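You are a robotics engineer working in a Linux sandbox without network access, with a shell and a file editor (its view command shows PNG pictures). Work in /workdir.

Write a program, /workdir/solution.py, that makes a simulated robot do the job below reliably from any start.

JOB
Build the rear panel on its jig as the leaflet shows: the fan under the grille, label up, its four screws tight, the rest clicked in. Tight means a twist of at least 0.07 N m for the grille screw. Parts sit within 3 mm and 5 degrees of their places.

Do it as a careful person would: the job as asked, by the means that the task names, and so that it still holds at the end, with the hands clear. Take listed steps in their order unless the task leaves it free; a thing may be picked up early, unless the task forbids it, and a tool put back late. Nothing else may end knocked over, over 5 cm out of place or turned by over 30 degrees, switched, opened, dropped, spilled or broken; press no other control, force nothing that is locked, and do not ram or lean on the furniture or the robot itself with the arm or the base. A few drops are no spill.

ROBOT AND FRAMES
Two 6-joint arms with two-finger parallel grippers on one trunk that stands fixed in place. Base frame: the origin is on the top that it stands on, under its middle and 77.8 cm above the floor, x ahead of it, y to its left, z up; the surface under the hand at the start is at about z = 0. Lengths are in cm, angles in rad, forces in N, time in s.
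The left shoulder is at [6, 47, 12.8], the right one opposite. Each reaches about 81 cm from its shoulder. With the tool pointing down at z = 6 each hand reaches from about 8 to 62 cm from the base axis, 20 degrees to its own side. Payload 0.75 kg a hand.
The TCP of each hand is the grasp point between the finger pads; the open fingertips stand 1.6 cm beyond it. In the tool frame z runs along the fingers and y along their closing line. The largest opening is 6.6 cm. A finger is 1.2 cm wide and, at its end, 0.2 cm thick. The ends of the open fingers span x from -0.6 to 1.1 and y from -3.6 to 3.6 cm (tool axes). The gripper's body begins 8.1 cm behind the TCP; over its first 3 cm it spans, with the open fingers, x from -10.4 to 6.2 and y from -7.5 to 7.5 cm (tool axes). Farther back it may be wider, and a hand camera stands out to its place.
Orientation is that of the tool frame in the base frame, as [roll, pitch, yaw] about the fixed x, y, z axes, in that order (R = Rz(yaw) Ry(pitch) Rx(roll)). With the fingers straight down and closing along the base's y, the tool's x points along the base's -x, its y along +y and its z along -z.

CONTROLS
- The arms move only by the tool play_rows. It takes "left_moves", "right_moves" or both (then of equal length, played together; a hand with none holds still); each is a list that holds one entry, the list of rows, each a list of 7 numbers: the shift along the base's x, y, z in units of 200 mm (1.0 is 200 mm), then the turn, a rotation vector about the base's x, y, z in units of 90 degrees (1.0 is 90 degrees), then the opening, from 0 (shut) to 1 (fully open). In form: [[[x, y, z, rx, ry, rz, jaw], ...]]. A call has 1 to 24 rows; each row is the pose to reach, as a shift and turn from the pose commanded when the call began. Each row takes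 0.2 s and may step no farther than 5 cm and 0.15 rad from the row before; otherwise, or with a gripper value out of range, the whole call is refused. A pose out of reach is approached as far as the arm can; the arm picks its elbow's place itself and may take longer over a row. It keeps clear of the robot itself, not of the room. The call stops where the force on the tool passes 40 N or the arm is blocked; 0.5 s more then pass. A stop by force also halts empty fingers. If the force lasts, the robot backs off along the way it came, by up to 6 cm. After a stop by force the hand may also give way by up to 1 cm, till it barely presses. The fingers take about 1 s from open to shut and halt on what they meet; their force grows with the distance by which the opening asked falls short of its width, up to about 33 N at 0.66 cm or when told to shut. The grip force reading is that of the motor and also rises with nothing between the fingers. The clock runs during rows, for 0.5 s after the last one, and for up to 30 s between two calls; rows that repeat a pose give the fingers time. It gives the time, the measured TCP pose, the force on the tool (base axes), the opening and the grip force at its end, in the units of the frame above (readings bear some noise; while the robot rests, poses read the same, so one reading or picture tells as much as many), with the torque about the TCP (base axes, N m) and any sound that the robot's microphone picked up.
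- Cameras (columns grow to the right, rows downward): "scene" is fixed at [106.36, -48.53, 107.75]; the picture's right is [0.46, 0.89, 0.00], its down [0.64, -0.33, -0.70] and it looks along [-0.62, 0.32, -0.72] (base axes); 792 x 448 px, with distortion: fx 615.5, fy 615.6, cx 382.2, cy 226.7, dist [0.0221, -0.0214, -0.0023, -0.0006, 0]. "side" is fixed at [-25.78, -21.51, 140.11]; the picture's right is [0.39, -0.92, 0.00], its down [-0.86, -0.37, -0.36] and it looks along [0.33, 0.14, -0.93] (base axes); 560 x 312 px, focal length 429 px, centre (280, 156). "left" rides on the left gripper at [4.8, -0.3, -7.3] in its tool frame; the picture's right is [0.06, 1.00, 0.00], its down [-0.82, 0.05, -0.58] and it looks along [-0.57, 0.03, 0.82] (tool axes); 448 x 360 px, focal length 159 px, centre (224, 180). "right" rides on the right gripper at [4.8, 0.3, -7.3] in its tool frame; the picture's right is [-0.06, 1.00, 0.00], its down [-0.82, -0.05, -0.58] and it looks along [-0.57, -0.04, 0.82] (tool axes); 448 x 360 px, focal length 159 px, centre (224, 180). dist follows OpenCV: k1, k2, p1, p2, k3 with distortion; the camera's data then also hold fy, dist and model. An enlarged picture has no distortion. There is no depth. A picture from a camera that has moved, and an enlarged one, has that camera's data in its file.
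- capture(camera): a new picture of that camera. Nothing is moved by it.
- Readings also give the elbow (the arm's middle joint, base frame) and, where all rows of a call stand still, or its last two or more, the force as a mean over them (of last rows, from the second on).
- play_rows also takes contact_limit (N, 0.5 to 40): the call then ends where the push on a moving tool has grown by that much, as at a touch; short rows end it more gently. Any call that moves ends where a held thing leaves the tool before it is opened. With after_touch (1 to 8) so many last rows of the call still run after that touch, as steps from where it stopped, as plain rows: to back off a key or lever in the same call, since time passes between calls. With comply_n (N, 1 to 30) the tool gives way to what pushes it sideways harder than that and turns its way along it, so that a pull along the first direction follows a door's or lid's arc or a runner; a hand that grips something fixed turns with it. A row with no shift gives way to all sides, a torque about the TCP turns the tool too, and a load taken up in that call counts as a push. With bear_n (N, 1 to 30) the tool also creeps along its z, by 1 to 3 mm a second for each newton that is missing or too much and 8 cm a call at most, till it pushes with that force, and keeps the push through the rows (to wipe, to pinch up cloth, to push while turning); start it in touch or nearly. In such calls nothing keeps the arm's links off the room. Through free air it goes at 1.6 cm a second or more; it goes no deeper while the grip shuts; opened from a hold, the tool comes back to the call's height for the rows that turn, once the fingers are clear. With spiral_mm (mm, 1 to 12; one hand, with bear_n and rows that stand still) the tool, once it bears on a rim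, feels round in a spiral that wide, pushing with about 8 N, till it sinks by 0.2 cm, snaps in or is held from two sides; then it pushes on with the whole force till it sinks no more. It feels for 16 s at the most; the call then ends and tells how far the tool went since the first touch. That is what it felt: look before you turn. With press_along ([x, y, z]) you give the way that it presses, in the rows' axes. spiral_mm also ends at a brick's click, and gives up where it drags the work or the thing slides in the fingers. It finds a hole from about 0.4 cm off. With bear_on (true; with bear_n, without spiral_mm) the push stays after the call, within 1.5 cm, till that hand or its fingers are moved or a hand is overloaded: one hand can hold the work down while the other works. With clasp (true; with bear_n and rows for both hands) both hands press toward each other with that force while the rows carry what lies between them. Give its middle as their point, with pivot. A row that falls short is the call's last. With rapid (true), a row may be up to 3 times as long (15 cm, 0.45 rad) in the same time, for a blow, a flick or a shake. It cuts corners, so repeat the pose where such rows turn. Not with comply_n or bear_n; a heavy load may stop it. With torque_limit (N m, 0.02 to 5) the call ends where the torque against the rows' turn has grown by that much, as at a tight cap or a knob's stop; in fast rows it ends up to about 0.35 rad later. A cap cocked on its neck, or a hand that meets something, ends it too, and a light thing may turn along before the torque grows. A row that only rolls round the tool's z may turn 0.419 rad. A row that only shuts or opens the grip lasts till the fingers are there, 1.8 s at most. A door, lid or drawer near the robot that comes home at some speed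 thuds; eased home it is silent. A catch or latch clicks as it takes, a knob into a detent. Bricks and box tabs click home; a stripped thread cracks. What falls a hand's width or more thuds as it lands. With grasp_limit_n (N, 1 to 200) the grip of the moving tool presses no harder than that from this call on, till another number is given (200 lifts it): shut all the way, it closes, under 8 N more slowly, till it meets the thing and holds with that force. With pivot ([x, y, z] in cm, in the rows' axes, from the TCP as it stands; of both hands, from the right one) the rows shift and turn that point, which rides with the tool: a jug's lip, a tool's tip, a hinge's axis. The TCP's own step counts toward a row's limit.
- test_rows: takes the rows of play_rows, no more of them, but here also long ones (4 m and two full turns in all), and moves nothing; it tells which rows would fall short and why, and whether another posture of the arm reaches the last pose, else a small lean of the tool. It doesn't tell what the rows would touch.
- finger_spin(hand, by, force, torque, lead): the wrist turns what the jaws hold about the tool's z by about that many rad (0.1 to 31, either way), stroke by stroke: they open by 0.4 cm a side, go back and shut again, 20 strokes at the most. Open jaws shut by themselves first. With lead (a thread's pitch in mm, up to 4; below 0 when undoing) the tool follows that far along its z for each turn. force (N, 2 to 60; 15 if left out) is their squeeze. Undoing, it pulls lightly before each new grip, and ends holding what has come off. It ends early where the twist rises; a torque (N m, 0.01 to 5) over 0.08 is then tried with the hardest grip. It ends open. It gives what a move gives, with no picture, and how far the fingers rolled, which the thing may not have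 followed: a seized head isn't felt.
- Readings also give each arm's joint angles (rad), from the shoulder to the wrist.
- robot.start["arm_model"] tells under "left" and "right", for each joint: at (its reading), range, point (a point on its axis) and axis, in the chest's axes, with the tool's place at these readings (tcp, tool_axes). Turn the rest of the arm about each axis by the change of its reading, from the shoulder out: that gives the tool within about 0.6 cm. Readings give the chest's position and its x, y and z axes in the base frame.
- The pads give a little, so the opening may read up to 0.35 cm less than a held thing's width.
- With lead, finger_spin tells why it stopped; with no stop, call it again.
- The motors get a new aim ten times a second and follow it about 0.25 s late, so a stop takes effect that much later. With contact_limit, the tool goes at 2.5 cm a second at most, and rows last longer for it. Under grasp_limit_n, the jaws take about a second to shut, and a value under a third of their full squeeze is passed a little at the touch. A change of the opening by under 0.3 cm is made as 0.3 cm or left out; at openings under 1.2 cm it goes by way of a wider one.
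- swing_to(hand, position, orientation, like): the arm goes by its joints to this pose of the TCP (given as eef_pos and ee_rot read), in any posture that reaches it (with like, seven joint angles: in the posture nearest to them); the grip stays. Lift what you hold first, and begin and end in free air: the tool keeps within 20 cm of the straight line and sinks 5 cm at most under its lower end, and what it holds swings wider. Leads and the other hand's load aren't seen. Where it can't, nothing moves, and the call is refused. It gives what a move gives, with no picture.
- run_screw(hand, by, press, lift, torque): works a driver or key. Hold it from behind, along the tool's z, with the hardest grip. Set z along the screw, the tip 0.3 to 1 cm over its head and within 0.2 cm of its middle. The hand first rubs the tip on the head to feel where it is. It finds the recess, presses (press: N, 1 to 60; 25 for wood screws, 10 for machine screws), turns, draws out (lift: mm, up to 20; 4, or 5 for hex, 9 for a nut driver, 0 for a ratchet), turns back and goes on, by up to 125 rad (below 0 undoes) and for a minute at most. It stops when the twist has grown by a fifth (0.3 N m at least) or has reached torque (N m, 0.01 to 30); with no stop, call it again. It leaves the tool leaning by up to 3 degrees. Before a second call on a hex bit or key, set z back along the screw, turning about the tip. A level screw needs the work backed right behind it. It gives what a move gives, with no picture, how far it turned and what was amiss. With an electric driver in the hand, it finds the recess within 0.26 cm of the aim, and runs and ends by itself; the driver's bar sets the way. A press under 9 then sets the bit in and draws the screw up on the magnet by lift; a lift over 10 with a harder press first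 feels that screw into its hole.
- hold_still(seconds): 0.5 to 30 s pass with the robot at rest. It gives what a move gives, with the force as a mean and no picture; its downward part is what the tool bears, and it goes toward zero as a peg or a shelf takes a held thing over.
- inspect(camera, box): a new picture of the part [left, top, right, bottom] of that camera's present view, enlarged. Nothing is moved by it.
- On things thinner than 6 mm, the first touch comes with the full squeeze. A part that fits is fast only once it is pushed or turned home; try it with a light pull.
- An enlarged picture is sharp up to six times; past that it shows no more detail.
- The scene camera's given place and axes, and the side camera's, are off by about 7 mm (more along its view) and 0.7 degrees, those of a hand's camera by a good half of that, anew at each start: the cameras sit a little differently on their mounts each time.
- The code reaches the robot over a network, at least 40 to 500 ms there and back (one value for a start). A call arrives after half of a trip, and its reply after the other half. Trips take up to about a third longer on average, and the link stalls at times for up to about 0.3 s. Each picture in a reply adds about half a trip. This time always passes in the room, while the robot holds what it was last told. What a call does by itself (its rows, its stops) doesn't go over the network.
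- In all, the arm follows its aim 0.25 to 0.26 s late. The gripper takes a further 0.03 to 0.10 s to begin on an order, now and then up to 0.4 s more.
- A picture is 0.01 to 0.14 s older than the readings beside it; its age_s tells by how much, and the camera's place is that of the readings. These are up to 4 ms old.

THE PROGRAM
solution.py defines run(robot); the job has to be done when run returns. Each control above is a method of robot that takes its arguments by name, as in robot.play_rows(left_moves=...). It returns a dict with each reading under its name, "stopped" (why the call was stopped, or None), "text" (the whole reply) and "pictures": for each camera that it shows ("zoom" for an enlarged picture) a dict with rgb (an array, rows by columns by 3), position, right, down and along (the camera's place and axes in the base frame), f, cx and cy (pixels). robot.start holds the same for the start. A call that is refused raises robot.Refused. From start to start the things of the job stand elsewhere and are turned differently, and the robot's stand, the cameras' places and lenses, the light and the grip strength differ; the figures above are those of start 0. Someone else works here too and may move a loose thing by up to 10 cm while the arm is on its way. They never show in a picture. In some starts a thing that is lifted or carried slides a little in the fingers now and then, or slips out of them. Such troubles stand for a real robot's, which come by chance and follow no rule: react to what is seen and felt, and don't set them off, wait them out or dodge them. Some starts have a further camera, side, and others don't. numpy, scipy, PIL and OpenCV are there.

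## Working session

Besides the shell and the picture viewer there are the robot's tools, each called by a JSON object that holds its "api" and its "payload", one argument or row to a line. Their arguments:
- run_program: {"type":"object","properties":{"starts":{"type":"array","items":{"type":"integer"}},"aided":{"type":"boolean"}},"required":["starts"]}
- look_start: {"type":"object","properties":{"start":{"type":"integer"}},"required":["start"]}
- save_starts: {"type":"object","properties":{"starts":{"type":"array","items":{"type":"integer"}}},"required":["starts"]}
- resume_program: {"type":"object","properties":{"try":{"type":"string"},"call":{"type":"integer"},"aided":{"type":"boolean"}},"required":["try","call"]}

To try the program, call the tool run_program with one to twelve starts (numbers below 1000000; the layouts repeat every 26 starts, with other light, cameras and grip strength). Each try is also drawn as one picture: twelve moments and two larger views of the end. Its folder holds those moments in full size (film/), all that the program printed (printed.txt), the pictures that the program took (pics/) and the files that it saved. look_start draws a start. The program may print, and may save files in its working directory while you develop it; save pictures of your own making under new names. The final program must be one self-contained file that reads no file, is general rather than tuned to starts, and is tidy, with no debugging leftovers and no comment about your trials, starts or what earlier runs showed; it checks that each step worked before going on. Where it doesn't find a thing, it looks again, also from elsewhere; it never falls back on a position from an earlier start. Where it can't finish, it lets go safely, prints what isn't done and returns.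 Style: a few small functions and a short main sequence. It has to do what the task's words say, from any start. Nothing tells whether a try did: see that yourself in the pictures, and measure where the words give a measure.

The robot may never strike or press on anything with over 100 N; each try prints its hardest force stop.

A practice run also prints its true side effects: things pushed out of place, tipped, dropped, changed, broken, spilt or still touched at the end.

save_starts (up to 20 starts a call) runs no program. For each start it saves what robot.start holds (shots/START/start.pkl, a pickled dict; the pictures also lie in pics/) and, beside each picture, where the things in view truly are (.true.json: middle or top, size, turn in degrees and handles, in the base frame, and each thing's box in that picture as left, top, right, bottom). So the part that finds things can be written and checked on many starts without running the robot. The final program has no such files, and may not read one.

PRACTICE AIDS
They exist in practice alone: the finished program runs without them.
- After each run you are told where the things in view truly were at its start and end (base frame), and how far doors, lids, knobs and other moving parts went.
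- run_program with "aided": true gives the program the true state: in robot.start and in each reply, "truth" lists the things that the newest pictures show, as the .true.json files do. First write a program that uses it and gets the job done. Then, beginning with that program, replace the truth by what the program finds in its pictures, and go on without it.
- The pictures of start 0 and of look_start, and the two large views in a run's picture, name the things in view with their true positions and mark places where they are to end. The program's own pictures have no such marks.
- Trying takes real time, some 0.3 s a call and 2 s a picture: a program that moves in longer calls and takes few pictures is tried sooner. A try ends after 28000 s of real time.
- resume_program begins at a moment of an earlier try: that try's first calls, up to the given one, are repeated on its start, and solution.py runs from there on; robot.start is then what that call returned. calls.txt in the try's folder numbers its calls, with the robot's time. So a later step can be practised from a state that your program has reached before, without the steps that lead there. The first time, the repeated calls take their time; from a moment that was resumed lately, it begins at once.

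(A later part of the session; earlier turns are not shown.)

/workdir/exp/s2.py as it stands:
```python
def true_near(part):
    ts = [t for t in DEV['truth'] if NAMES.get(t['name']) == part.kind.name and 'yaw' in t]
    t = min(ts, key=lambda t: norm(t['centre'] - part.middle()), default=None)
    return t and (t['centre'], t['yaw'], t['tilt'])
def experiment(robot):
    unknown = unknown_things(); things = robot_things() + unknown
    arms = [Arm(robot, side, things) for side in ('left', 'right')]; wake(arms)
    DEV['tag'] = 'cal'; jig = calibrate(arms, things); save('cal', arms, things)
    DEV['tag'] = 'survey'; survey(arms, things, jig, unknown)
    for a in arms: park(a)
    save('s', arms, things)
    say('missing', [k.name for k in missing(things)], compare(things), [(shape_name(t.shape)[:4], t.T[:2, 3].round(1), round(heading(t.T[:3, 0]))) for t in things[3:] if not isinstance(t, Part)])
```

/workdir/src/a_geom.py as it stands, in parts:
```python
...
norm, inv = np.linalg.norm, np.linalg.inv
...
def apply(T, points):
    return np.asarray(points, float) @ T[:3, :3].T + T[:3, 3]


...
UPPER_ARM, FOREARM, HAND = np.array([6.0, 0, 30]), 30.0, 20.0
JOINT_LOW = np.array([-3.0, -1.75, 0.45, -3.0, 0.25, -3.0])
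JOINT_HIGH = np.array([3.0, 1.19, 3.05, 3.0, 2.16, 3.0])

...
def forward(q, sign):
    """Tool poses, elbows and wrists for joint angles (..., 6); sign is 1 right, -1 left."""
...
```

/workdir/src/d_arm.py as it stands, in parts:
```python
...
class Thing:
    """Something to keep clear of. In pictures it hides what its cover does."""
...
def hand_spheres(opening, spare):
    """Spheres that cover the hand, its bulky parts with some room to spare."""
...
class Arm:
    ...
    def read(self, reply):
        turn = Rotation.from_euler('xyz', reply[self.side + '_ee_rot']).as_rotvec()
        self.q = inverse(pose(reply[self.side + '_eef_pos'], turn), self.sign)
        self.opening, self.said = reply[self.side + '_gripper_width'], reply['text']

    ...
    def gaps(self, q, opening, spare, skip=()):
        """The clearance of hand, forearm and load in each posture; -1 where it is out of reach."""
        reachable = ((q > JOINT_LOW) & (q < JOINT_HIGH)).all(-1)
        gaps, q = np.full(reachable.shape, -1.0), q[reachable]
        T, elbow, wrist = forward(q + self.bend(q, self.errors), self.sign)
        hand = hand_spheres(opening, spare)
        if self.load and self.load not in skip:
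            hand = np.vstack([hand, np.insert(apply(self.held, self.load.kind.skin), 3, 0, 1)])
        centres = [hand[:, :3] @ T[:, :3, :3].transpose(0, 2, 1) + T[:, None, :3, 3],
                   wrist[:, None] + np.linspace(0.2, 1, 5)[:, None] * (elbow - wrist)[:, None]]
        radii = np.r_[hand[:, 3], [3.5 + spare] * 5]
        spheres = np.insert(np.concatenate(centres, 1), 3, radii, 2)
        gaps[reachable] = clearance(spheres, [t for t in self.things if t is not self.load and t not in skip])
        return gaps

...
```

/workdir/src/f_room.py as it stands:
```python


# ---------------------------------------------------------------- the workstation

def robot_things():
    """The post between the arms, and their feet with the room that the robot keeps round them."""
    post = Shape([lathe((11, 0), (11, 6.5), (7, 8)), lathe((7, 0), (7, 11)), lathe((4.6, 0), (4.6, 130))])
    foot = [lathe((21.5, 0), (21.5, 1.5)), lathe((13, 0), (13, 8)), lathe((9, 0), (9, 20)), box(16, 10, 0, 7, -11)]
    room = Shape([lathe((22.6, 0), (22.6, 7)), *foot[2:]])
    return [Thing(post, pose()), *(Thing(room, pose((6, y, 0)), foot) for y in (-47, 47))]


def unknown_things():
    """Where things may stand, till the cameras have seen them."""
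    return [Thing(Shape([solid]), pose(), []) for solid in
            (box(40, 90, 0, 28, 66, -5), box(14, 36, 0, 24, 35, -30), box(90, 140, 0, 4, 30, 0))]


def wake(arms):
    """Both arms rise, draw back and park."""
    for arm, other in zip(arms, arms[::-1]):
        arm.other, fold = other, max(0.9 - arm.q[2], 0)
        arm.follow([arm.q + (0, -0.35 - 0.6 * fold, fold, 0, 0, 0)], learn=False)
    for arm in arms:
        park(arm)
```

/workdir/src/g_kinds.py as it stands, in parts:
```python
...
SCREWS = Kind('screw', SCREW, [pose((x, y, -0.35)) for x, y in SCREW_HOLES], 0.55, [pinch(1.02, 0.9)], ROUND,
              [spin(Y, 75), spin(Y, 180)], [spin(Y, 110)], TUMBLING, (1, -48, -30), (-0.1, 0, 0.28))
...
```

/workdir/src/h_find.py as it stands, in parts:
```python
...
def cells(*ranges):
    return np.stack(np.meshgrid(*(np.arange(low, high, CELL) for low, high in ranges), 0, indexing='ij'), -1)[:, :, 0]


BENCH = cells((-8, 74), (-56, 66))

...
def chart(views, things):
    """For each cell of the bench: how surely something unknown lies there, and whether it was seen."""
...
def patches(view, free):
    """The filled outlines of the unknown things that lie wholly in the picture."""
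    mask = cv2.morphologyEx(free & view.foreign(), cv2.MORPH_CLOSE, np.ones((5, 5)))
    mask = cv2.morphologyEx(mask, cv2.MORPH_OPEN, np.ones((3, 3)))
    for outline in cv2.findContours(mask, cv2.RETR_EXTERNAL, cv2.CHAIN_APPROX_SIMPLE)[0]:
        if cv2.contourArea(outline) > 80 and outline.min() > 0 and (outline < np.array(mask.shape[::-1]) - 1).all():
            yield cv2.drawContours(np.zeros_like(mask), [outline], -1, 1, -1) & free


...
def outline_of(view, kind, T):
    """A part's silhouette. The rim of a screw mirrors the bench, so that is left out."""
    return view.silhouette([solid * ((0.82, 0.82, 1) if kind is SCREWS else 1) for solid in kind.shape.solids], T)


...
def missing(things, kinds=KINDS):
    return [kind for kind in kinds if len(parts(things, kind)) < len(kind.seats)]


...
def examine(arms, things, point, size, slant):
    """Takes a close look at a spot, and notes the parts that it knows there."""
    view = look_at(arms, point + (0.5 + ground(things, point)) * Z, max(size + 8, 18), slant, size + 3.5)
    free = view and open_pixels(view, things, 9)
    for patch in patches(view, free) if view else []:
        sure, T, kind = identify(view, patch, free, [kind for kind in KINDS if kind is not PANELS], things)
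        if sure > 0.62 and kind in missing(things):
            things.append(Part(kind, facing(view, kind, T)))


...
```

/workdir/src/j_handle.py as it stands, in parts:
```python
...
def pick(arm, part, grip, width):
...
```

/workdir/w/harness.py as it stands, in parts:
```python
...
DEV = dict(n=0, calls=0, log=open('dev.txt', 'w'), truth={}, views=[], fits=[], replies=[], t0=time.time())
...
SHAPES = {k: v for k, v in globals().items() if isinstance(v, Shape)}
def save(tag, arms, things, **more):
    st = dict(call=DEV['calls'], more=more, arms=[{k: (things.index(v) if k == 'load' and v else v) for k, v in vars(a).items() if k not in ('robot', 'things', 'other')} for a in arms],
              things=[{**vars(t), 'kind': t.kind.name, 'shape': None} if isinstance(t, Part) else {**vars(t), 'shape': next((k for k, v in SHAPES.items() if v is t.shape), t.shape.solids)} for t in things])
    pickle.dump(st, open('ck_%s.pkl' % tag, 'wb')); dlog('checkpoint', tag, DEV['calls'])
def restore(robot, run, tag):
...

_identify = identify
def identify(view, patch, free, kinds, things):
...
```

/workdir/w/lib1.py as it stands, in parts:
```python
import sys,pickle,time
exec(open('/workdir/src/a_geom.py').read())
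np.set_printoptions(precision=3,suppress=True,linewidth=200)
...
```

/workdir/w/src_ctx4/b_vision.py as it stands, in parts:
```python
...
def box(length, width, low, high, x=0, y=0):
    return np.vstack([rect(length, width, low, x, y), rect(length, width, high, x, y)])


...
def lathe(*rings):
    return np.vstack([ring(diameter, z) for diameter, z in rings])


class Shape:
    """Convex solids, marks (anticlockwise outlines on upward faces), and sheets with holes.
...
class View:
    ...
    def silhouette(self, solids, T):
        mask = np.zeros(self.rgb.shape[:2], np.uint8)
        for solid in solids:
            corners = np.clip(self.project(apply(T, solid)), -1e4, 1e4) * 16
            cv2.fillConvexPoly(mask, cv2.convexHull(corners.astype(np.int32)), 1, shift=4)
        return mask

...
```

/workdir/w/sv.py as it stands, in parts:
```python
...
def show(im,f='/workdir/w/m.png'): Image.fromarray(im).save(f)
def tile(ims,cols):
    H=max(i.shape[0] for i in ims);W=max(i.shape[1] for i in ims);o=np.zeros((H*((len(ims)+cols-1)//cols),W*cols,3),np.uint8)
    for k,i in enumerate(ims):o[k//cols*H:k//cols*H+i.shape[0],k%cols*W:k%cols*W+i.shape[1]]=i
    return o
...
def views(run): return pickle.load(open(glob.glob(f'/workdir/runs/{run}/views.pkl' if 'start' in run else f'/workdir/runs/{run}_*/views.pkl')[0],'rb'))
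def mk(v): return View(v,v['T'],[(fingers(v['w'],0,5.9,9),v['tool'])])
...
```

```bash
cd /workdir && cat > w/pick.py <<'E'
# pick.py COLS SCALE run:call ... -> montage of dbg pictures at these calls
import sys,glob,cv2,numpy as np
from PIL import Image
cols,k=int(sys.argv[1]),float(sys.argv[2]);F=[]
for a in sys.argv[3:]:
    r,c=a.split(':')
    for cc in c.split(','):
        lo,hi=(cc.split('-')*2)[:2]
        F+=[f for f in sorted(glob.glob(f'/workdir/runs/{r}/dbg/*.jpg')) if int(lo)<=int(f.split('/')[-1][:4])<=int(hi)]
ims=[cv2.resize(np.array(Image.open(f)),None,fx=k,fy=k,interpolation=cv2.INTER_AREA) for f in F[:40]]
H=max(i.shape[0] for i in ims);W=max(i.shape[1] for i in ims);o=np.zeros((H*((len(ims)+cols-1)//cols),W*cols,3),np.uint8)
for j,i in enumerate(ims):o[j//cols*H:j//cols*H+i.shape[0],j%cols*W:j%cols*W+i.shape[1]]=i
Image.fromarray(o).save('/workdir/w/m.png');print(len(F))
E
for s in 1 4 6 8 9 10 11; do echo "== $s"; grep identify runs/054_start$s/dev.txt | grep -E "'screw'|'rocker'" | sed 's/array//g; s/identify//' | cut -c1-100; done; grep -n "right" runs/054_start7/dev.txt | awk 'NR>30 && NR<75' | cut -c1-260 | tail -22
```

```text
== 1
[123]  0.76 ('screw', ([ 1.18, 56.57,  0.4 ]), ([0.8 , 0.54, 0.26])) area 336
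[125]  0.91 ('rocker', ([ 5.89, 32.65,  0.76]), ([ 0.17, -0.98,  0.14])) area 12490
[141]  0.89 ('screw', ([31.37,  4.94,  1.4 ]), ([0.96, 0.07, 0.26])) area 2484
[145]  0.89 ('screw', ([11.39, -6.6 ,  0.4 ]), ([0.67, 0.7 , 0.26])) area 2472
[147]  0.89 ('screw', ([14.78, -9.6 ,  0.4 ]), ([0.65, 0.72, 0.26])) area 2550
== 4
[120]  0.51 ('screw', ([-0.82, 61.91,  0.7 ]), ([ 0.,  0., -1.])) area 146
[120]  0.59 ('screw', ([ 1.04, 59.91,  0.7 ]), ([ 0.,  0., -1.])) area 227
[120]  0.67 ('screw', ([ 0.85, 56.49,  0.7 ]), ([ 0.,  0., -1.])) area 156
[122]  0.69 ('screw', ([ 0.99, 37.14,  0.4 ]), ([ 0.82, -0.51,  0.26])) area 419
[134]  0.88 ('rocker', ([38.75, 28.59,  0.74]), ([ 0.87, -0.47,  0.14])) area 11927
[138]  0.88 ('screw', ([27.31,  5.37,  1.4 ]), ([0.67, 0.69, 0.26])) area 2849
[140]  0.86 ('screw', ([25.52,  1.39,  1.4 ]), ([0.97, 0.03, 0.26])) area 2420
[142]  0.86 ('screw', ([23.17, -1.86,  1.4 ]), ([0.96, 0.14, 0.26])) area 2442
[150]  0.87 ('screw', ([ 16.69, -37.62,   0.4 ]), ([0.85, 0.45, 0.26])) area 2269
[154]  0.84 ('screw', ([23.15, -1.84,  1.4 ]), ([0.96, 0.1 , 0.26])) area 2310
== 6
[126]  0.72 ('screw', ([-0.27, 66.16,  0.7 ]), ([ 0.,  0., -1.])) area 275
[129]  0.67 ('rocker', ([ 7.69, 12.03,  1.07]), ([ 0., -0.,  1.])) area 2108
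[133]  0.70 ('screw', ([16.07, 42.62,  0.4 ]), ([0.43, 0.87, 0.26])) area 378
[139]  0.89 ('rocker', ([29.05, 29.91,  0.82]), ([0.06, 0.99, 0.14])) area 11009
[149]  0.83 ('screw', ([ 6.67, -9.55,  0.4 ]), ([-0.42,  0.87,  0.26])) area 2272
[151]  0.82 ('screw', ([ 17.71, -36.97,   0.4 ]), ([ 0.54, -0.8 ,  0.26])) area 2215
[154]  0.88 ('screw', ([ 14.07, -30.92,   0.4 ]), ([0.74, 0.62, 0.26])) area 2286
== 8
[133]  0.89 ('rocker', ([10.42,  0.28,  0.71]), ([ 0.8 , -0.58,  0.14])) area 11077
[139]  0.77 ('screw', ([ 29.21, -15.94,   1.4 ]), ([-0.57, -0.78,  0.26])) area 1925
[139]  0.81 ('screw', ([ 27.39, -12.77,   1.4 ]), ([0.62, 0.74, 0.26])) area 2212
[145]  0.65 ('screw', ([ 18.73, -13.28,   0.7 ]), ([ 0.,  0., -1.])) area 2329
[157]  0.58 ('screw', ([-7.12, 15.35,  0.4 ]), ([-0.17, -0.95,  0.26])) area 1186
[159]  0.61 ('screw', ([-7.14, 19.63,  0.4 ]), ([-0.2 , -0.95,  0.26])) area 1669
[161]  0.70 ('screw', ([15.85, 42.93,  0.7 ]), ([ 0.,  0., -1.])) area 354
== 9
[133]  0.93 ('rocker', ([34.29, 41.88,  0.77]), ([0.41, 0.9 , 0.14])) area 10504
[143]  0.65 ('screw', ([32.85,  3.46,  0.7 ]), ([ 0.,  0., -1.])) area 2470
[147]  0.80 ('screw', ([17.94, -9.05,  0.4 ]), ([-0.94, -0.23,  0.26])) area 1916
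[151]  0.83 ('screw', ([ 13.57, -15.15,   0.4 ]), ([-0.94, -0.23,  0.26])) area 2049
[159]  0.74 ('screw', ([ 1.3 , 56.55,  0.4 ]), ([0.78, 0.57, 0.26])) area 732
== 10
[126]  0.66 ('screw', ([ 1.03, 56.96,  0.4 ]), ([0.74, 0.62, 0.26])) area 442
[134]  0.93 ('rocker', ([17.97, 23.02,  0.77]), ([-0.68,  0.72,  0.14])) area 9925
[144]  0.86 ('screw', ([22.32, -2.87,  1.4 ]), ([0.74, 0.62, 0.26])) area 2109
[148]  0.80 ('screw', ([33.83, -5.38,  0.4 ]), ([-0.03,  0.97,  0.26])) area 2247
[153]  0.83 ('screw', ([ 25.23, -37.01,   0.4 ]), ([0.8 , 0.54, 0.26])) area 2153
== 11
[125]  0.72 ('screw', ([ 0.94, 56.71,  0.4 ]), ([-0.62, -0.74,  0.26])) area 145
[140]  0.93 ('rocker', ([23.83, 20.32,  0.77]), ([ 0.17, -0.98,  0.14])) area 11878
[144]  0.83 ('screw', ([28.08, -0.82,  1.4 ]), ([ 0.6 , -0.76,  0.26])) area 2327
[148]  0.82 ('screw', ([ 36.56, -16.56,   0.4 ]), ([0.43, 0.87, 0.26])) area 2232
[150]  0.81 ('screw', ([10.96, -6.56,  0.4 ]), ([0.17, 0.95, 0.26])) area 2280
155:[129] play_rows right {'right_moves': 9} t 260.1 [7.9, -49.61, 25.28] F [2.3, 1.0, -6.8] w 6.55 0.0  right hand out of reach, approached as far as the arm can: row 1 (row 1: joint 5 at its end (1 is at the shoulder); short by 1.4 cm and 0.017 rad)
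157:[130] play_rows right {'right_moves': 9} t 261.1 [7.93, -49.59, 25.33] F [1.8, -1.1, -7.8] w 6.55 0.0  right hand out of reach, approached as far as the arm can: row 1 (row 1: joint 5 at its end (1 is at the shoulder); short by 1.5 cm and 0.017 rad)
159:[131] play_rows right {'right_moves': 9} t 261.9 [8.0, -49.49, 25.4] F [0.7, -2.5, -6.9] w 6.55 0.1  right hand out of reach, approached as far as the arm can: row 1 (row 1: joint 5 at its end (1 is at the shoulder); short by 1.5 cm and 0.017 rad)
161:[132] play_rows right {'right_moves': 9} t 262.9 [7.99, -49.48, 25.42] F [1.6, -2.4, -6.4] w 6.55 0.0  right hand out of reach, approached as far as the arm can: row 1 (row 1: joint 5 at its end (1 is at the shoulder); short by 1.6 cm and 0.017 rad)
163:[133] play_rows right {'right_moves': 9} t 263.8 [8.07, -49.4, 25.45] F [1.2, -1.6, -7.5] w 6.55 0.1  right hand out of reach, approached as far as the arm can: row 1 (row 1: joint 5 at its end (1 is at the shoulder); short by 1.4 cm and 0.017 rad)
165:[134] play_rows right {'right_moves': 24} t 264.7 [8.17, -49.34, 25.49] F [1.9, -1.9, -7.4] w 6.55 0.1  right hand out of reach, approached as far as the arm can: row 1 (row 1: joint 5 at its end (1 is at the shoulder); short by 1.1 cm and 0.035 rad)
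167:[135] play_rows right {'right_moves': 24} t 265.6 [8.22, -49.29, 25.51] F [1.7, -2.1, -5.2] w 6.55 0.1  right hand out of reach, approached as far as the arm can: row 1 (row 1: joint 5 at its end (1 is at the shoulder); short by 1.1 cm and 0.035 rad)
169:[136] play_rows right {'right_moves': 24} t 266.6 [8.29, -49.21, 25.53] F [2.1, -1.3, -4.6] w 6.55 0.1  right hand out of reach, approached as far as the arm can: row 1 (row 1: joint 5 at its end (1 is at the shoulder); short by 1.2 cm and 0.035 rad)
171:[137] play_rows right {'right_moves': 24} t 267.5 [8.35, -49.17, 25.54] F [0.9, -2.3, -5.4] w 6.55 0.1  right hand out of reach, approached as far as the arm can: row 1 (row 1: joint 5 at its end (1 is at the shoulder); short by 1.3 cm and 0.035 rad)
173:[138] play_rows right {'right_moves': 24} t 268.4 [8.34, -49.17, 25.55] F [1.3, -2.3, -3.6] w 6.55 0.1  right hand out of reach, approached as far as the arm can: row 1 (row 1: joint 5 at its end (1 is at the shoulder); short by 1.4 cm and 0.035 rad)
175:[139] play_rows right {'right_moves': 24} t 269.4 [8.43, -49.08, 25.59] F [2.5, -2.4, -8.2] w 6.55 0.0  right hand out of reach, approached as far as the arm can: row 1 (row 1: joint 5 at its end (1 is at the shoulder); short by 1.3 cm and 0.035 rad)
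177:[140] play_rows right {'right_moves': 24} t 270.3 [8.47, -49.03, 25.61] F [2.2, -1.3, -7.9] w 6.55 0.2  right hand out of reach, approached as far as the arm can: row 1 (row 1: joint 5 at its end (1 is at the shoulder); short by 1.1 cm and 0.017 rad)
179:[141] play_rows right {'right_moves': 24} t 271.2 [8.48, -48.99, 25.64] F [2.0, -2.0, -7.6] w 6.55 0.1  right hand out of reach, approached as far as the arm can: row 1 (row 1: joint 5 at its end (1 is at the shoulder); short by 1.1 cm and 0.017 rad)
181:[142] play_rows right {'right_moves': 24} t 272.2 [8.6, -48.87, 25.67] F [0.8, -3.1, -7.8] w 6.55 0.1  right hand out of reach, approached as far as the arm can: row 1 (row 1: joint 5 at its end (1 is at the shoulder); short by 1.1 cm and 0.017 rad)
183:[143] play_rows right {'right_moves': 8} t 273.4 [8.6, -48.87, 25.7] F [2.0, -1.6, -7.1] w 6.55 0.1  right hand out of reach, approached as far as the arm can: row 1 (row 1: joint 5 at its end (1 is at the shoulder); short by 1.7 cm and 0.017 rad)
185:[144] play_rows right {'right_moves': 8} t 274.3 [8.59, -48.87, 25.72] F [1.8, -1.6, -5.9] w 6.55 0.0  right hand out of reach, approached as far as the arm can: row 1 (row 1: joint 5 at its end (1 is at the shoulder); short by 1.7 cm and 0.017 rad)
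187:[145] play_rows right {'right_moves': 8} t 275.2 [8.59, -48.85, 25.74] F [1.0, -2.4, -7.7] w 6.55 0.0  right hand out of reach, approached as far as the arm can: row 1 (row 1: joint 5 at its end (1 is at the shoulder); short by 1.8 cm and 0.017 rad)
189:[146] play_rows right {'right_moves': 8} t 276.1 [8.7, -48.72, 25.77] F [2.1, -2.3, -7.5] w 6.55 0.0  right hand out of reach, approached as far as the arm can: row 1 (row 1: joint 5 at its end (1 is at the shoulder); short by 1.6 cm and 0.017 rad)
191:[147] play_rows right {'right_moves': 8} t 277.0 [8.7, -48.72, 25.8] F [1.4, -2.1, -6.6] w 6.55 0.0  right hand out of reach, approached as far as the arm can: row 1 (row 1: joint 5 at its end (1 is at the shoulder); short by 1.7 cm and 0.017 rad)
193:[148] play_rows right {'right_moves': 8} t 278.1 [8.7, -48.71, 25.82] F [1.6, -2.9, -7.1] w 6.55 0.0  right hand out of reach, approached as far as the arm can: row 1 (row 1: joint 5 at its end (1 is at the shoulder); short by 1.6 cm and 0.017 rad)
195:[149] play_rows right {'right_moves': 8} t 279.0 [8.72, -48.66, 25.85] F [2.1, -2.2, -7.4] w 6.55 0.1  right hand out of reach, approached as far as the arm can: row 1 (row 1: joint 5 at its end (1 is at the shoulder); short by 1.8 cm and 0.017 rad)
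197:[150] play_rows right {'right_moves': 8} t 279.9 [8.71, -48.66, 25.88] F [2.0, -2.3, -6.9] w 6.55 0.1  right hand out of reach, approached as far as the arm can: row 1 (row 1: joint 1, 5 at its end (1 is at the shoulder); short by 1.7 cm and 0.017 rad)
```

```bash
cd /workdir && grep -E "^\[(11[89]|12[0-9])\]" runs/054_start7/dev.txt | cut -c1-250; python - <<'E'
import pickle,numpy as np
R=pickle.load(open('/workdir/runs/054_start7/replies.pkl','rb'))
for r in R:
    if 118<=r['call']<=131: print(r['call'], r['right_joint angles'] if 'right_joint angles' in r else [ (k,v) for k,v in r.items() if 'joint' in k and 'right' in k])
st=pickle.load(open('/workdir/runs/054_start7/ck_cal.pkl','rb')); print([np.round(a['errors'],3) for a in st['arms']])
s=pickle.load(open('/workdir/shots/7/start.pkl','rb')); print([j['range'] for j in s['arm_model']['right']['joints']] if 'joints' in s['arm_model']['right'] else s['arm_model']['right'])
E
python w/pick.py 5 0.7 054_start1:123 054_start4:120,122 054_start6:126,129,133 054_start8:145,157,159,161 054_start9:143,159 054_start10:126,148 054_start4:154
```

```text
[118] play_rows right {'right_moves': 24} t 247.3 [7.26, -50.0, 25.08] F [1.0, -3.3, -5.0] w 6.55 0.1  right hand out of reach, approached as far as the arm can: row 1 (row 1: joint 5 at its end (1 is at the shoulder); short by 0.4 cm and 0.035 rad)
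[118]    follow want [1574, 219, 6, -192, -374, -1085] miss [1515, 224, 7, -189, -374, -1122] aim-q [0, 0, 0, 0, 0, 0] tip miss [13.08  7.39 -1.22]
[119] play_rows right {'right_moves': 22} t 248.4 [7.33, -50.0, 25.07] F [2.3, 0.0, -3.4] w 6.55 0.1  right hand out of reach, approached as far as the arm can: row 1 (row 1: joint 5 at its end (1 is at the shoulder); short by 0.5 cm and 0.035 rad)
[119]    follow want [1550, 368, -59, -208, -308, -564] miss [1509, 369, -59, -204, -307, -582] aim-q [0, 0, 0, 0, 0, 0] tip miss [13.73  8.11 -1.21]
[120] play_rows right {'right_moves': 22} t 249.4 [7.29, -50.01, 25.07] F [2.7, -0.9, -3.5] w 6.55 0.1  right hand out of reach, approached as far as the arm can: row 1 (row 1: joint 5 at its end (1 is at the shoulder); short by 0.4 cm and 0.035 rad)
[120]    follow want [1509, 369, -59, -204, -307, -582] miss [1521, 370, -59, -204, -308, -557] aim-q [0, 0, 0, 0, 0, 0] tip miss [13.77  8.13 -1.21]
[121] play_rows right {'right_moves': 22} t 250.5 [7.42, -49.99, 25.11] F [2.3, -0.7, -3.4] w 6.55 0.0  right hand out of reach, approached as far as the arm can: row 1 (row 1: joint 5 at its end (1 is at the shoulder); short by 0.4 cm and 0.035 rad)
[121]    follow want [1521, 370, -59, -204, -308, -557] miss [1458, 368, -58, -199, -309, -595] aim-q [0, 0, 0, 0, 0, 0] tip miss [13.62  8.11 -1.25]
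[122] play_rows right {'right_moves': 24} t 251.4 [7.41, -49.99, 25.11] F [0.7, -2.0, -2.9] w 6.55 0.0  right hand out of reach, approached as far as the arm can: row 1 (row 1: joint 5 at its end (1 is at the shoulder); short by 0.3 cm and 0.035 rad)
[122]    follow want [1127, 121, 43, -28, -447, -1951] miss [1134, 121, 43, -29, -447, -1935] aim-q [0, 0, 0, 0, 0, 0] tip miss [12.64  6.39 -1.25]
[123] play_rows right {'right_moves': 24} t 252.6 [7.53, -49.9, 25.13] F [3.2, -1.2, -3.8] w 6.55 0.0  right hand out of reach, approached as far as the arm can: row 1 (row 1: joint 5 at its end (1 is at the shoulder); short by 0.3 cm and 0.035 rad)
[123]    follow want [1134, 121, 43, -29, -447, -1935] miss [1053, 126, 43, -23, -448, -1984] aim-q [0, 0, 0, 0, 0, 0] tip miss [12.49  6.3  -1.28]
[124] play_rows right {'right_moves': 24} t 253.5 [7.5, -49.87, 25.15] F [1.5, -3.1, -3.8] w 6.55 0.1  right hand out of reach, approached as far as the arm can: row 1 (row 1: joint 5 at its end (1 is at the shoulder); short by 0.3 cm and 0.035 rad)
[124]    follow want [1053, 126, 43, -23, -448, -1984] miss [1048, 129, 43, -23, -448, -1972] aim-q [0, 0, 0, 0, 0, 0] tip miss [12.52  6.28 -1.3 ]
[125] play_rows right {'right_moves': 9} t 256.5 [7.53, -49.81, 25.19] F [1.2, -2.6, -5.4] w 6.55 0.0  right hand out of reach, approached as far as the arm can: row 1 (row 1: joint 5 at its end (1 is at the shoulder); short by 1.4 cm and 0.017 rad)
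[125]    follow want [692, 638, -496, 68, -170, 826] miss [670, 641, -494, 68, -171, 811] aim-q [0, 0, 0, 0, 0, 0] tip miss [20.11  3.21  5.81]
[126] play_rows right {'right_moves': 9} t 257.4 [7.63, -49.77, 25.21] F [0.8, -2.7, -5.8] w 6.55 0.0  right hand out of reach, approached as far as the arm can: row 1 (row 1: joint 5 at its end (1 is at the shoulder); short by 1.5 cm and 0.017 rad)
[126]    follow want [670, 641, -494, 68, -171, 811] miss [645, 640, -493, 67, -171, 787] aim-q [0, 0, 0, 0, 0, 0] tip miss [20.    3.17  5.79]
[127] play_rows right {'right_moves': 9} t 258.3 [7.62, -49.77, 25.22] F [1.0, -2.3, -5.5] w 6.55 0.0  right hand out of reach, approached as far as the arm can: row 1 (row 1: joint 5 at its end (1 is at the shoulder); short by 1.6 cm and 0.017 rad)
[127]    follow want [645, 640, -493, 67, -171, 787] miss [639, 640, -493, 68, -172, 782] aim-q [0, 0, 0, 0, 0, 0] tip miss [20.01  3.16  5.78]
[128] play_rows right {'right_moves': 9} t 259.2 [7.75, -49.71, 25.24] F [0.4, -2.3, -4.3] w 6.55 0.0  right hand out of reach, approached as far as the arm can: row 1 (row 1: joint 5 at its end (1 is at the shoulder); short by 1.5 cm and 0.017 rad)
[128]    follow want [639, 640, -493, 68, -172, 782] miss [606, 639, -492, 66, -172, 748] aim-q [0, 0, 0, 0, 0, 0] tip miss [19.86  3.09  5.76]
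[129] play_rows right {'right_moves': 9} t 260.1 [7.9, -49.61, 25.28] F [2.3, 1.0, -6.8] w 6.55 0.0  right hand out of reach, approached as far as the arm can: row 1 (row 1: joint 5 at its end (1 is at the shoulder); short by 1.4 cm and 0.017 rad)
[129]    follow want [606, 639, -492, 66, -172, 748] miss [538, 637, -491, 69, -174, 677] aim-q [0, 0, 0, 0, 0, 0] tip miss [19.7   2.96  5.72]
118 [2.278, -1.316, 0.0, 2.206, 0.061, 2.194, 2.334]
119 [2.316, -1.316, 0.0, 2.206, 0.066, 2.194, 2.356]
120 [2.306, -1.314, 0.0, 2.206, 0.066, 2.194, 2.33]
121 [2.365, -1.316, 0.0, 2.206, 0.072, 2.194, 2.372]
122 [2.363, -1.316, 0.0, 2.206, 0.072, 2.196, 2.358]
123 [2.442, -1.311, 0.0, 2.204, 0.077, 2.196, 2.41]
124 [2.445, -1.307, 0.0, 2.204, 0.077, 2.196, 2.398]
125 [2.463, -1.302, 0.0, 2.204, 0.077, 2.196, 2.407]
126 [2.498, -1.302, 0.0, 2.204, 0.077, 2.196, 2.44]
127 [2.498, -1.302, 0.0, 2.203, 0.077, 2.196, 2.44]
128 [2.536, -1.302, 0.0, 2.203, 0.075, 2.196, 2.48]
129 [2.606, -1.302, 0.0, 2.199, 0.079, 2.194, 2.557]
130 [2.615, -1.302, 0.0, 2.197, 0.077, 2.196, 2.566]
131 [2.642, -1.302, 0.0, 2.196, 0.075, 2.196, 2.592]
[array([ 0.002,  0.001,  0.   , -0.02 , -0.001, -0.041, -0.001,  0.001,
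       -0.05 ,  0.178,  0.282, -0.002, -0.001, -0.005]), array([ 0.004,  0.003, -0.001,  0.002, -0.023, -0.006, -0.003,  0.001,
        0.576, -0.189, -0.322, -0.01 , -0.   , -0.003])]
{'at': [0.00175, -0.06737, 0.0, 1.72962, -0.00227, 1.49069, -0.00087], 'range': [[-3.05433, 3.05433], [-1.81514, 1.22173], [0.0, 0.0], [0.03491, 3.10669], [-3.05433, 3.05433], [-1.8326, 2.19911], [-3.05433, 3.05433]], 'point': [[6.0, -47.0, -4.8], [6.0, -47.0, 0.0], [6.0, -47.0, 0.0], [9.92, -46.99, 30.34], [29.84, -46.96, 28.51], [39.8, -46.94, 27.59], [39.68, -46.96, 17.12]], 'axis': [[0.0, 0.0, 1.0], [-0.0018, 1.0, 0.0], [0.0, 0.0, 0.0], [-0.0018, 1.0, 0.0], [0.9958, 0.0017, -0.0914], [-0.002, 1.0, -0.0023], [-0.0114, -0.0023, -0.9999]], 'slides': [False, False, False, False, False, False, False], 'tcp': [39.58, -46.99, 7.62], 'tool_axes': [[-0.9999, -0.0019, 0.0106], [-0.002, 1.0, -0.0023], [-0.0106, -0.0023, -0.9999]]}
20
```

View /workdir/w/m.png

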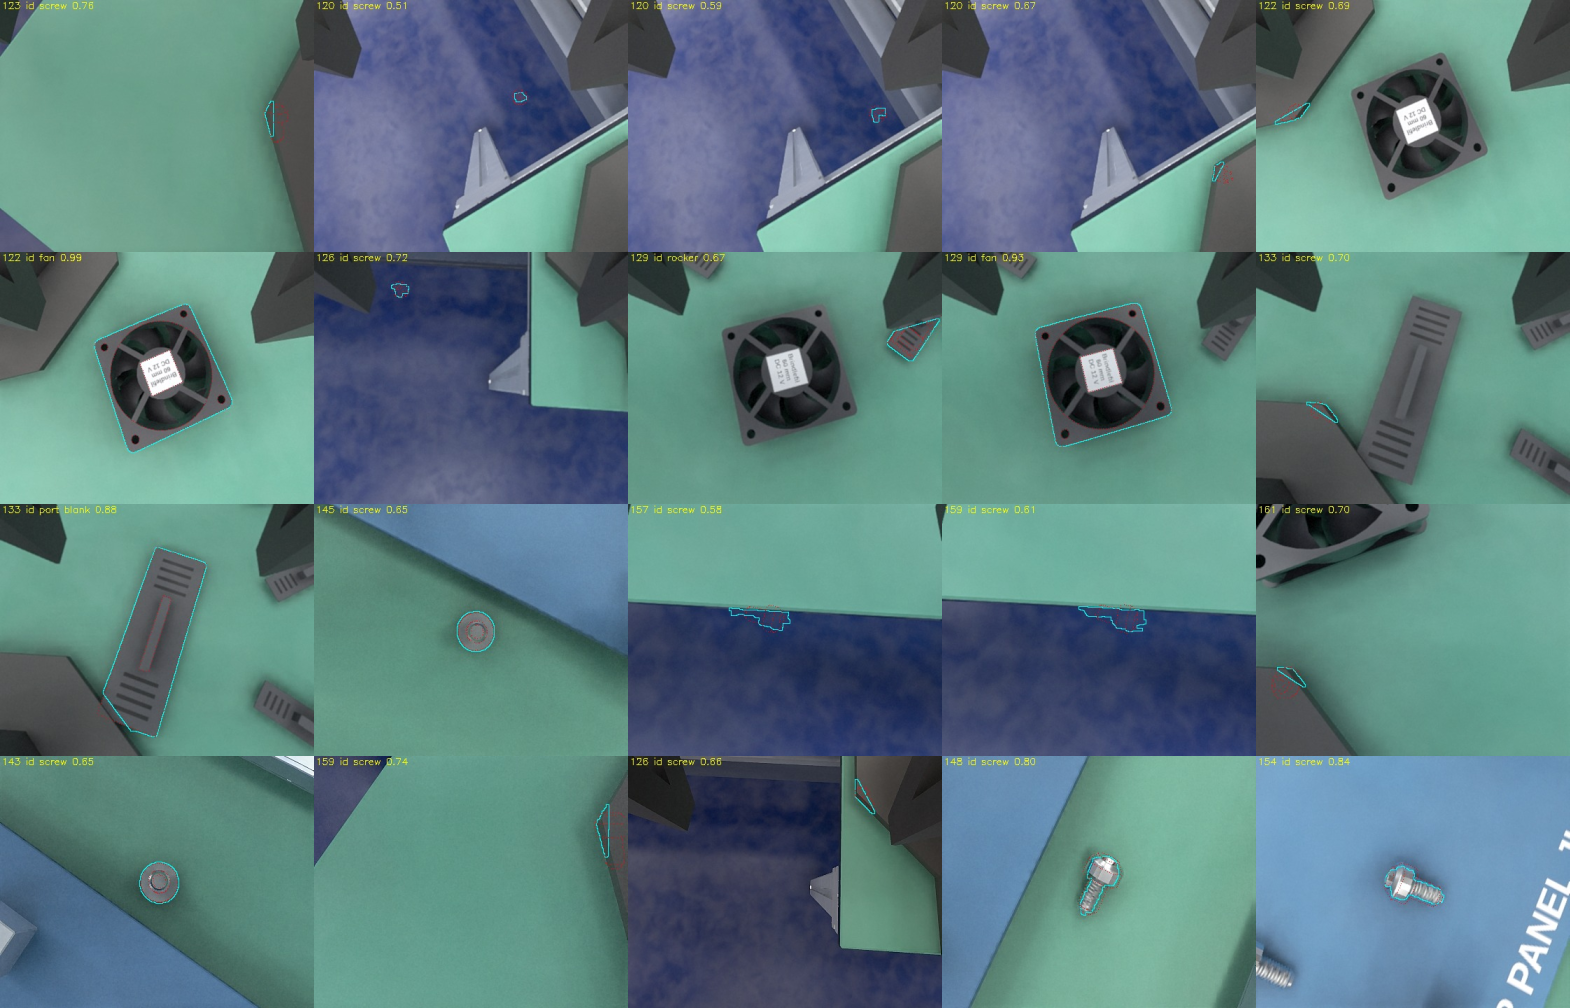

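```bash
cd /workdir && grep -E "^\[(11[3-7])\]" runs/054_start7/dev.txt | cut -c1-290; python - <<'E'
import pickle,numpy as np
R=pickle.load(open('/workdir/runs/054_start7/replies.pkl','rb'))
for r in R:
    if 108<=r['call']<=118: print(r['call'], r['right_joint angles'])
E
grep -c "out of reach" runs/054*/dev.txt; grep -h -o "out of reach.*" runs/054_start{0,1,2,3,4,5,6,8,9,10,11}/dev.txt | cut -c1-200 | head
```

```text
[113] play_rows right {'right_moves': 17} t 242.8 [6.89, -50.19, 25.01] F [2.6, -2.0, -6.2] w 6.55 0.1  right hand out of reach, approached as far as the arm can: row 1 (row 1: joint 5 at its end (1 is at the shoulder); short by 0.9 cm and 0.052 rad)
[113]    follow want [293, 827, -172, 570, -576, -919] miss [293, 827, -171, 570, -576, -919] aim-q [0, 0, 0, 0, 0, 0] tip miss [26.08 -5.81 -6.25]
[114] play_rows right {'right_moves': 17} t 243.7 [7.0, -50.12, 25.03] F [0.3, -3.0, -2.9] w 6.55 0.1  right hand out of reach, approached as far as the arm can: row 1 (row 1: joint 5 at its end (1 is at the shoulder); short by 0.9 cm and 0.052 rad)
[114]    follow want [293, 827, -171, 570, -576, -919] miss [275, 828, -170, 566, -577, -930] aim-q [0, 0, 0, 0, 0, 0] tip miss [25.96 -5.88 -6.27]
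[115] play_rows right {'right_moves': 16} t 244.6 [7.03, -50.11, 25.04] F [1.2, -3.6, -2.7] w 6.55 0.0  right hand out of reach, approached as far as the arm can: row 1 (row 1: joint 5 at its end (1 is at the shoulder); short by 1.0 cm and 0.052 rad)
[115]    follow want [275, 828, -170, 566, -577, -930] miss [273, 828, -170, 564, -577, -926] aim-q [0, 0, 0, 0, 0, 0] tip miss [25.92 -5.89 -6.28]
[116] play_rows right {'right_moves': 24} t 245.5 [7.2, -50.06, 25.05] F [1.0, -4.0, -2.5] w 6.55 0.1  right hand out of reach, approached as far as the arm can: row 1 (row 1: joint 5 at its end (1 is at the shoulder); short by 0.3 cm and 0.035 rad)
[116]    follow want [1632, 218, 6, -196, -374, -1071] miss [1560, 219, 7, -192, -374, -1119] aim-q [0, 0, 0, 0, 0, 0] tip miss [13.16  7.43 -1.19]
[117] play_rows right {'right_moves': 24} t 246.4 [7.15, -50.07, 25.05] F [3.4, -1.3, -3.1] w 6.55 0.0  right hand out of reach, approached as far as the arm can: row 1 (row 1: joint 5 at its end (1 is at the shoulder); short by 0.3 cm and 0.035 rad)
[117]    follow want [1560, 219, 7, -192, -374, -1119] miss [1574, 219, 6, -192, -374, -1085] aim-q [0, 0, 0, 0, 0, 0] tip miss [13.22  7.45 -1.19]
108 [2.084, -1.332, 0.0, 2.234, 0.059, 2.189, 2.222]
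109 [2.094, -1.333, 0.0, 2.224, 0.059, 2.19, 2.231]
110 [2.103, -1.332, 0.0, 2.21, 0.061, 2.19, 2.241]
111 [2.138, -1.328, 0.0, 2.21, 0.061, 2.192, 2.276]
112 [2.135, -1.325, 0.0, 2.208, 0.059, 2.192, 2.269]
113 [2.135, -1.325, 0.0, 2.208, 0.059, 2.192, 2.269]
114 [2.155, -1.323, 0.0, 2.208, 0.054, 2.194, 2.279]
115 [2.161, -1.323, 0.0, 2.208, 0.054, 2.194, 2.278]
116 [2.225, -1.323, 0.0, 2.208, 0.058, 2.194, 2.32]
117 [2.215, -1.321, 0.0, 2.208, 0.058, 2.194, 2.292]
118 [2.278, -1.316, 0.0, 2.206, 0.061, 2.194, 2.334]
runs/054_start0/dev.txt:0
runs/054_start1/dev.txt:0
runs/054_start10/dev.txt:1
runs/054_start11/dev.txt:0
runs/054_start2/dev.txt:4
runs/054_start3/dev.txt:9
runs/054_start4/dev.txt:0
runs/054_start5/dev.txt:12
runs/054_start6/dev.txt:3
runs/054_start7/dev.txt:870
runs/054_start8/dev.txt:0
runs/054_start9/dev.txt:0
out of reach, approached as far as the arm can: row 17 (row 17: the arm would meet the robot's body; short by 1.2 cm and 0.035 rad)
out of reach, approached as far as the arm can: row 1 (row 1: the arm would meet the robot's body; short by 0.8 cm and 0.017 rad)
out of reach, approached as far as the arm can: row 1 (row 1: the arm would meet the robot's body; short by 0.7 cm and 0.017 rad)
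out of reach, approached as far as the arm can: row 3 (row 3: the arm would meet the robot's body; short by 0.3 cm and 0.087 rad)
out of reach, approached as far as the arm can: row 10 (row 10: the arm would meet the robot's body; short by 0.6 cm and 0.14 rad)
out of reach, approached as far as the arm can: row 4 (row 4: the arm would meet the robot's body; short by 0.7 cm and 0.122 rad)
out of reach, approached as far as the arm can: row 3 (row 3: the arm would meet the robot's body; short by 0.4 cm and 0.07 rad)
out of reach, approached as far as the arm can: row 2 (row 2: the arm would meet the robot's body; short by 0.2 cm and 0.07 rad)
out of reach, approached as far as the arm can: row 2 (row 2: the arm would meet the robot's body; short by 0.3 cm and 0.105 rad)
out of reach, approached as far as the arm can: row 2 (row 2: the arm would meet the robot's body; short by 0.3 cm and 0.105 rad)
```

```bash
cd /workdir && for s in 2 3 5 6 7 10; do echo == $s; grep -m3 "out of reach" runs/054_start$s/dev.txt | sed 's/right hand out of reach, approached as far as the arm can//; s/left hand out of reach, approached as far as the arm can//' | cut -c1-220; done; python - <<'E'
import pickle,numpy as np,re
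for s in (2,3,5,6,7,10):
    R=pickle.load(open(f'/workdir/runs/054_start{s}/replies.pkl','rb'))
    L=[l for l in open(f'/workdir/runs/054_start{s}/dev.txt') if 'out of reach' in l][:1]
    for l in L:
        c=int(l[1:l.index(']')]); side=l.split()[2]
        for r in [r for r in R if r['call']<=c][-2:]: print(s, r['call'], side, r[side+'_joint angles'], r[side+'_eef_pos'])
E
```

```text
== 2
[158] play_rows left {'left_moves': 18} t 341.2 [-4.71, 37.15, 10.46] F [-4.5, -8.0, 2.5] w 6.51 0.1  : row 17 (row 17: the arm would meet the robot's body; short by 1.2 cm and 0.035 rad)
[159] play_rows left {'left_moves': 3} t 342.0 [-4.73, 37.2, 10.44] F [-3.4, -9.4, 2.9] w 6.51 0.0  : row 1 (row 1: the arm would meet the robot's body; short by 0.8 cm and 0.017 rad)
[160] play_rows left {'left_moves': 3} t 342.8 [-4.73, 37.2, 10.44] F [-2.9, -9.5, 2.7] w 6.51 0.0  : row 1 (row 1: the arm would meet the robot's body; short by 0.7 cm and 0.017 rad)
== 3
[119] play_rows left {'left_moves': 12} t 284.3 [-7.97, 40.3, 11.2] F [12.1, 5.1, 6.5] w 6.55 0.3  : row 10 (row 10: the arm would meet the robot's body; short by 0.6 cm and 0.14 rad)
[120] play_rows left {'left_moves': 5} t 285.9 [-8.83, 39.93, 11.19] F [11.2, 5.8, 5.8] w 6.55 0.0  : row 4 (row 4: the arm would meet the robot's body; short by 0.7 cm and 0.122 rad)
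[121] play_rows left {'left_moves': 4} t 287.3 [-9.27, 39.68, 11.21] F [10.7, 6.7, 7.0] w 6.55 0.7  : row 3 (row 3: the arm would meet the robot's body; short by 0.4 cm and 0.07 rad)
== 5
[156] play_rows left {'left_moves': 14} t 316.5 [2.23, 61.42, 10.66] F [0.9, 6.6, 3.0] w 6.55 0.1  : row 13 (row 13: the arm would meet the robot's body; short by 0.4 cm and 0.0 rad)
[157] play_rows left {'left_moves': 3} t 317.3 [2.1, 61.27, 10.58] F [1.4, 6.3, 2.2] w 6.55 0.0  : row 1 (row 1: the arm would meet the robot's body; short by 0.3 cm and 0.0 rad)
[158] play_rows left {'left_moves': 3} t 318.1 [2.09, 61.25, 10.57] F [1.3, 4.8, 1.3] w 6.55 0.1  : row 1 (row 1: the arm would meet the robot's body; short by 0.3 cm and 0.0 rad)
== 6
[119] play_rows left {'left_moves': 17} t 282.7 [-5.31, 37.45, 10.68] F [-2.5, -5.1, 2.0] w 6.54 0.1  : row 16 (row 16: the arm would meet the robot's body; short by 0.9 cm and 0.017 rad)
[120] play_rows left {'left_moves': 3} t 283.7 [-5.36, 37.54, 10.65] F [-2.3, -5.7, 1.0] w 6.54 0.1  : row 1 (row 1: the arm would meet the robot's body; short by 0.6 cm and 0.017 rad)
[121] play_rows left {'left_moves': 3} t 284.6 [-5.36, 37.55, 10.64] F [-1.4, -4.5, 1.0] w 6.54 0.0  : row 1 (row 1: the arm would meet the robot's body; short by 0.5 cm and 0.017 rad)
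== 7
[107] play_rows right {'right_moves': 7} t 234.9 [17.02, -43.63, 26.15] F [-4.9, -1.3, 2.4] w 6.55 0.1  : row 3 (row 3: the arm can't take that pose from this posture; short by 1.6 cm and 0.035 rad)
[108] play_rows right {'right_moves': 24} t 238.0 [6.76, -50.28, 24.35] F [-2.2, 1.7, -4.7] w 6.55 0.0  : row 12 (row 12: joint 5 at its end (1 is at the shoulder); short by 1.2 cm and 0.035 rad)
[109] play_rows right {'right_moves': 13} t 238.9 [6.81, -50.29, 24.59] F [-1.0, -0.6, -5.2] w 6.55 0.1  : row 1 (row 1: joint 5 at its end (1 is at the shoulder); short by 1.2 cm and 0.0 rad)
== 10
[81] play_rows left {'left_moves': 24} t 184.9 [25.33, 43.41, 58.53] F [2.2, -0.1, -3.5] w 6.55 0.0  : row 19 (row 19: the arm can't take that pose from this posture; short by 3.0 cm and 0.07 rad)
2 157 left [0.028, -0.426, 0.0, 1.717, -0.07, 1.841, -0.117] [28.05, 47.73, 30.92]
2 158 left [2.168, -0.607, 0.0, 2.545, 0.175, 1.292, 0.923] [-4.71, 37.15, 10.46]
3 118 left [2.281, -0.302, 0.0, 2.143, -0.182, 1.489, -0.691] [-5.64, 27.95, 15.92]
3 119 left [2.74, -0.483, 0.0, 2.44, -0.037, 1.368, -0.108] [-7.97, 40.3, 11.2]
5 155 left [-0.01, -0.443, 0.0, 1.702, 0.023, 1.847, 0.003] [27.8, 46.82, 31.76]
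5 156 left [-1.555, -0.576, 0.0, 2.525, -0.209, 1.309, -0.955] [2.23, 61.42, 10.66]
6 118 left [-0.005, -0.436, 0.0, 1.719, 0.0, 1.864, -0.012] [27.39, 47.08, 31.07]
6 119 left [2.119, -0.576, 0.0, 2.531, 0.244, 1.318, 1.005] [-5.31, 37.45, 10.68]
7 106 right [0.133, -1.522, 0.0, 2.218, 0.232, 1.655, 0.3] [8.74, -42.02, 29.54]
7 107 right [0.325, -1.271, 0.0, 2.334, -0.016, 1.422, 0.435] [17.02, -43.63, 26.15]
10 79 left [-0.204, 0.572, 0.0, 0.969, 0.588, 1.681, -1.695] [56.77, 46.28, 19.18]
10 81 left [-0.251, -0.66, 0.0, 1.185, 0.431, 1.487, -1.525] [25.33, 43.41, 58.53]
```

```bash
cd /workdir && cat > w/t.py <<'E'
exec(open('/workdir/w/sv.py').read())
for q in ([2.168,-0.607,2.545,0.175,1.292,0.923],[2.74,-0.483,2.44,-0.037,1.368,-0.108],[-1.555,-0.576,2.525,-0.209,1.309,-0.955],[2.119,-0.576,2.531,0.244,1.318,1.005]):
    T,e,w=forward(np.array(q),-1); H=hand_spheres(6.6,0); P=apply(T,H[:,:3]); r=norm(P[:,:2]-(6,47),axis=1)-H[:,3]
    i=np.argsort(r)[:3]; print([(H[k],round(r[k],1),round(P[k,2],1)) for k in i], T[:3,3])
E
python w/t.py
```

```text
[(array([  0. ,   5.2, -10.3,   3. ]), np.float64(7.8), np.float64(20.4)), (array([ 1. ,  4.9, -3.6,  1.5]), np.float64(8.4), np.float64(14.0)), (array([ 1. ,  4.9, -6.2,  1.5]), np.float64(8.6), np.float64(16.6))] [-4.73 37.18 10.45]
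[(array([ 4.8, -0.3, -8. ,  1.6]), np.float64(10.7), np.float64(19.9)), (array([ 4.8,  0.3, -8. ,  1.6]), np.float64(10.8), np.float64(20.0)), (array([ 1. , -4.9, -3.6,  1.5]), np.float64(13.7), np.float64(14.9))] [-8.01 40.26 11.2 ]
[(array([  0. ,  -5.2, -10.3,   3. ]), np.float64(8.1), np.float64(20.6)), (array([ 1. , -4.9, -3.6,  1.5]), np.float64(8.7), np.float64(14.3)), (array([ 1. , -4.9, -6.2,  1.5]), np.float64(8.9), np.float64(16.9))] [ 2.22 61.47 10.68]
[(array([  0. ,   5.2, -10.3,   3. ]), np.float64(7.7), np.float64(20.6)), (array([ 1. ,  4.9, -3.6,  1.5]), np.float64(8.5), np.float64(14.4)), (array([ 1. ,  4.9, -6.2,  1.5]), np.float64(8.7), np.float64(16.9))] [-5.34 37.41 10.69]
```

```bash
cd /workdir && python - <<'E'
def sub(p,a,b):
    s=open(p).read(); assert a in s,(p,a); open(p,'w').write(s.replace(a,b))
sub('src/a_geom.py','JOINT_LOW = np.array([-3.0,','JOINT_LOW = np.array([-1.5,')
sub('src/a_geom.py','JOINT_HIGH = np.array([3.0, 1.19, 3.05, 3.0, 2.16, 3.0])','JOINT_HIGH = np.array([2.1, 1.19, 3.05, 3.0, 2.16, 3.0])')
sub('src/d_arm.py','''        reachable = ((q > JOINT_LOW) & (q < JOINT_HIGH)).all(-1)
''','''        outward = 6 * np.cos(q[..., 1]) + 30 * np.sin(q[..., 1]) + FOREARM * np.sin(q[..., 1] + q[..., 2])
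        reachable = ((q > JOINT_LOW) & (q < JOINT_HIGH)).all(-1) & (outward > 5)
''')
sub('src/f_room.py','''    foot = [lathe((21.5, 0), (21.5, 1.5)), lathe((13, 0), (13, 8)), lathe((9, 0), (9, 20)), box(16, 10, 0, 7, -11)]
    room = Shape([lathe((22.6, 0), (22.6, 7)), *foot[2:]])''','''    foot = [lathe((22.8, 0), (22.8, 1.5)), lathe((13, 0), (13, 8)), lathe((9, 0), (9, 20)), box(16, 10, 0, 7, -11)]
    room = Shape([lathe((22.6, 0), (22.6, 7)), lathe((16, 0), (16, 20)), foot[3]])''')
sub('src/h_find.py','BENCH = cells((-8, 74), (-56, 66))','BENCH = cells((-4, 74), (-56, 66))')
sub('src/h_find.py','''    """A part's silhouette. The rim of a screw mirrors the bench, so that is left out."""
    return view.silhouette([solid * ((0.82, 0.82, 1) if kind is SCREWS else 1) for solid in kind.shape.solids], T)
''','''    """A part's silhouette. The rim of a lying screw mirrors the bench, so that is left out."""
    slim = 0.82 if kind is SCREWS and T[2, 2] > -0.9 else 1
    return view.silhouette([solid * (slim, slim, 1) for solid in kind.shape.solids], T)
''')
sub('src/h_find.py','if cv2.contourArea(outline) > 80 and','if cv2.contourArea(outline) > 900 and')
sub('src/h_find.py','''        if sure > 0.62 and kind in missing(things):''','''        if sure > (0.65 if kind is SCREWS else 0.73) and kind in missing(things):''')
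E
cat > w/t.py <<'E'
exec(open('/workdir/w/sv.py').read())
import sys
ims=[]
for s in (0,4,6):
    run='054_start%d'%s; V=[v for v in views(run) if v['tag']=='survey' and v['f']<160][:19]
    DEV['log']=open('/dev/null','w')
    st=pickle.load(open(f'/workdir/runs/{run}/ck_s.pkl','rb'))
    class R: pass
    import glob as G
    arms,things,jig=restore(None,'054_start%d/../054'%s if 0 else '054','s') if 0 else (None,None,None)
    things=robot_things()+[Thing(SHAPES[d['shape']],d['T'],d['cover']) for d in st['things'] if isinstance(d['shape'],str)]
    found,seen=chart([mk(v) for v in V],things)
    ims.append(np.dstack([found*255,found*255,seen*80+found*170]).astype(np.uint8)[::-1,::-1])
show(tile(ims,3))
E
./build.sh exp/s2.py && python w/t.py
```

```text
1421 solution.py
```

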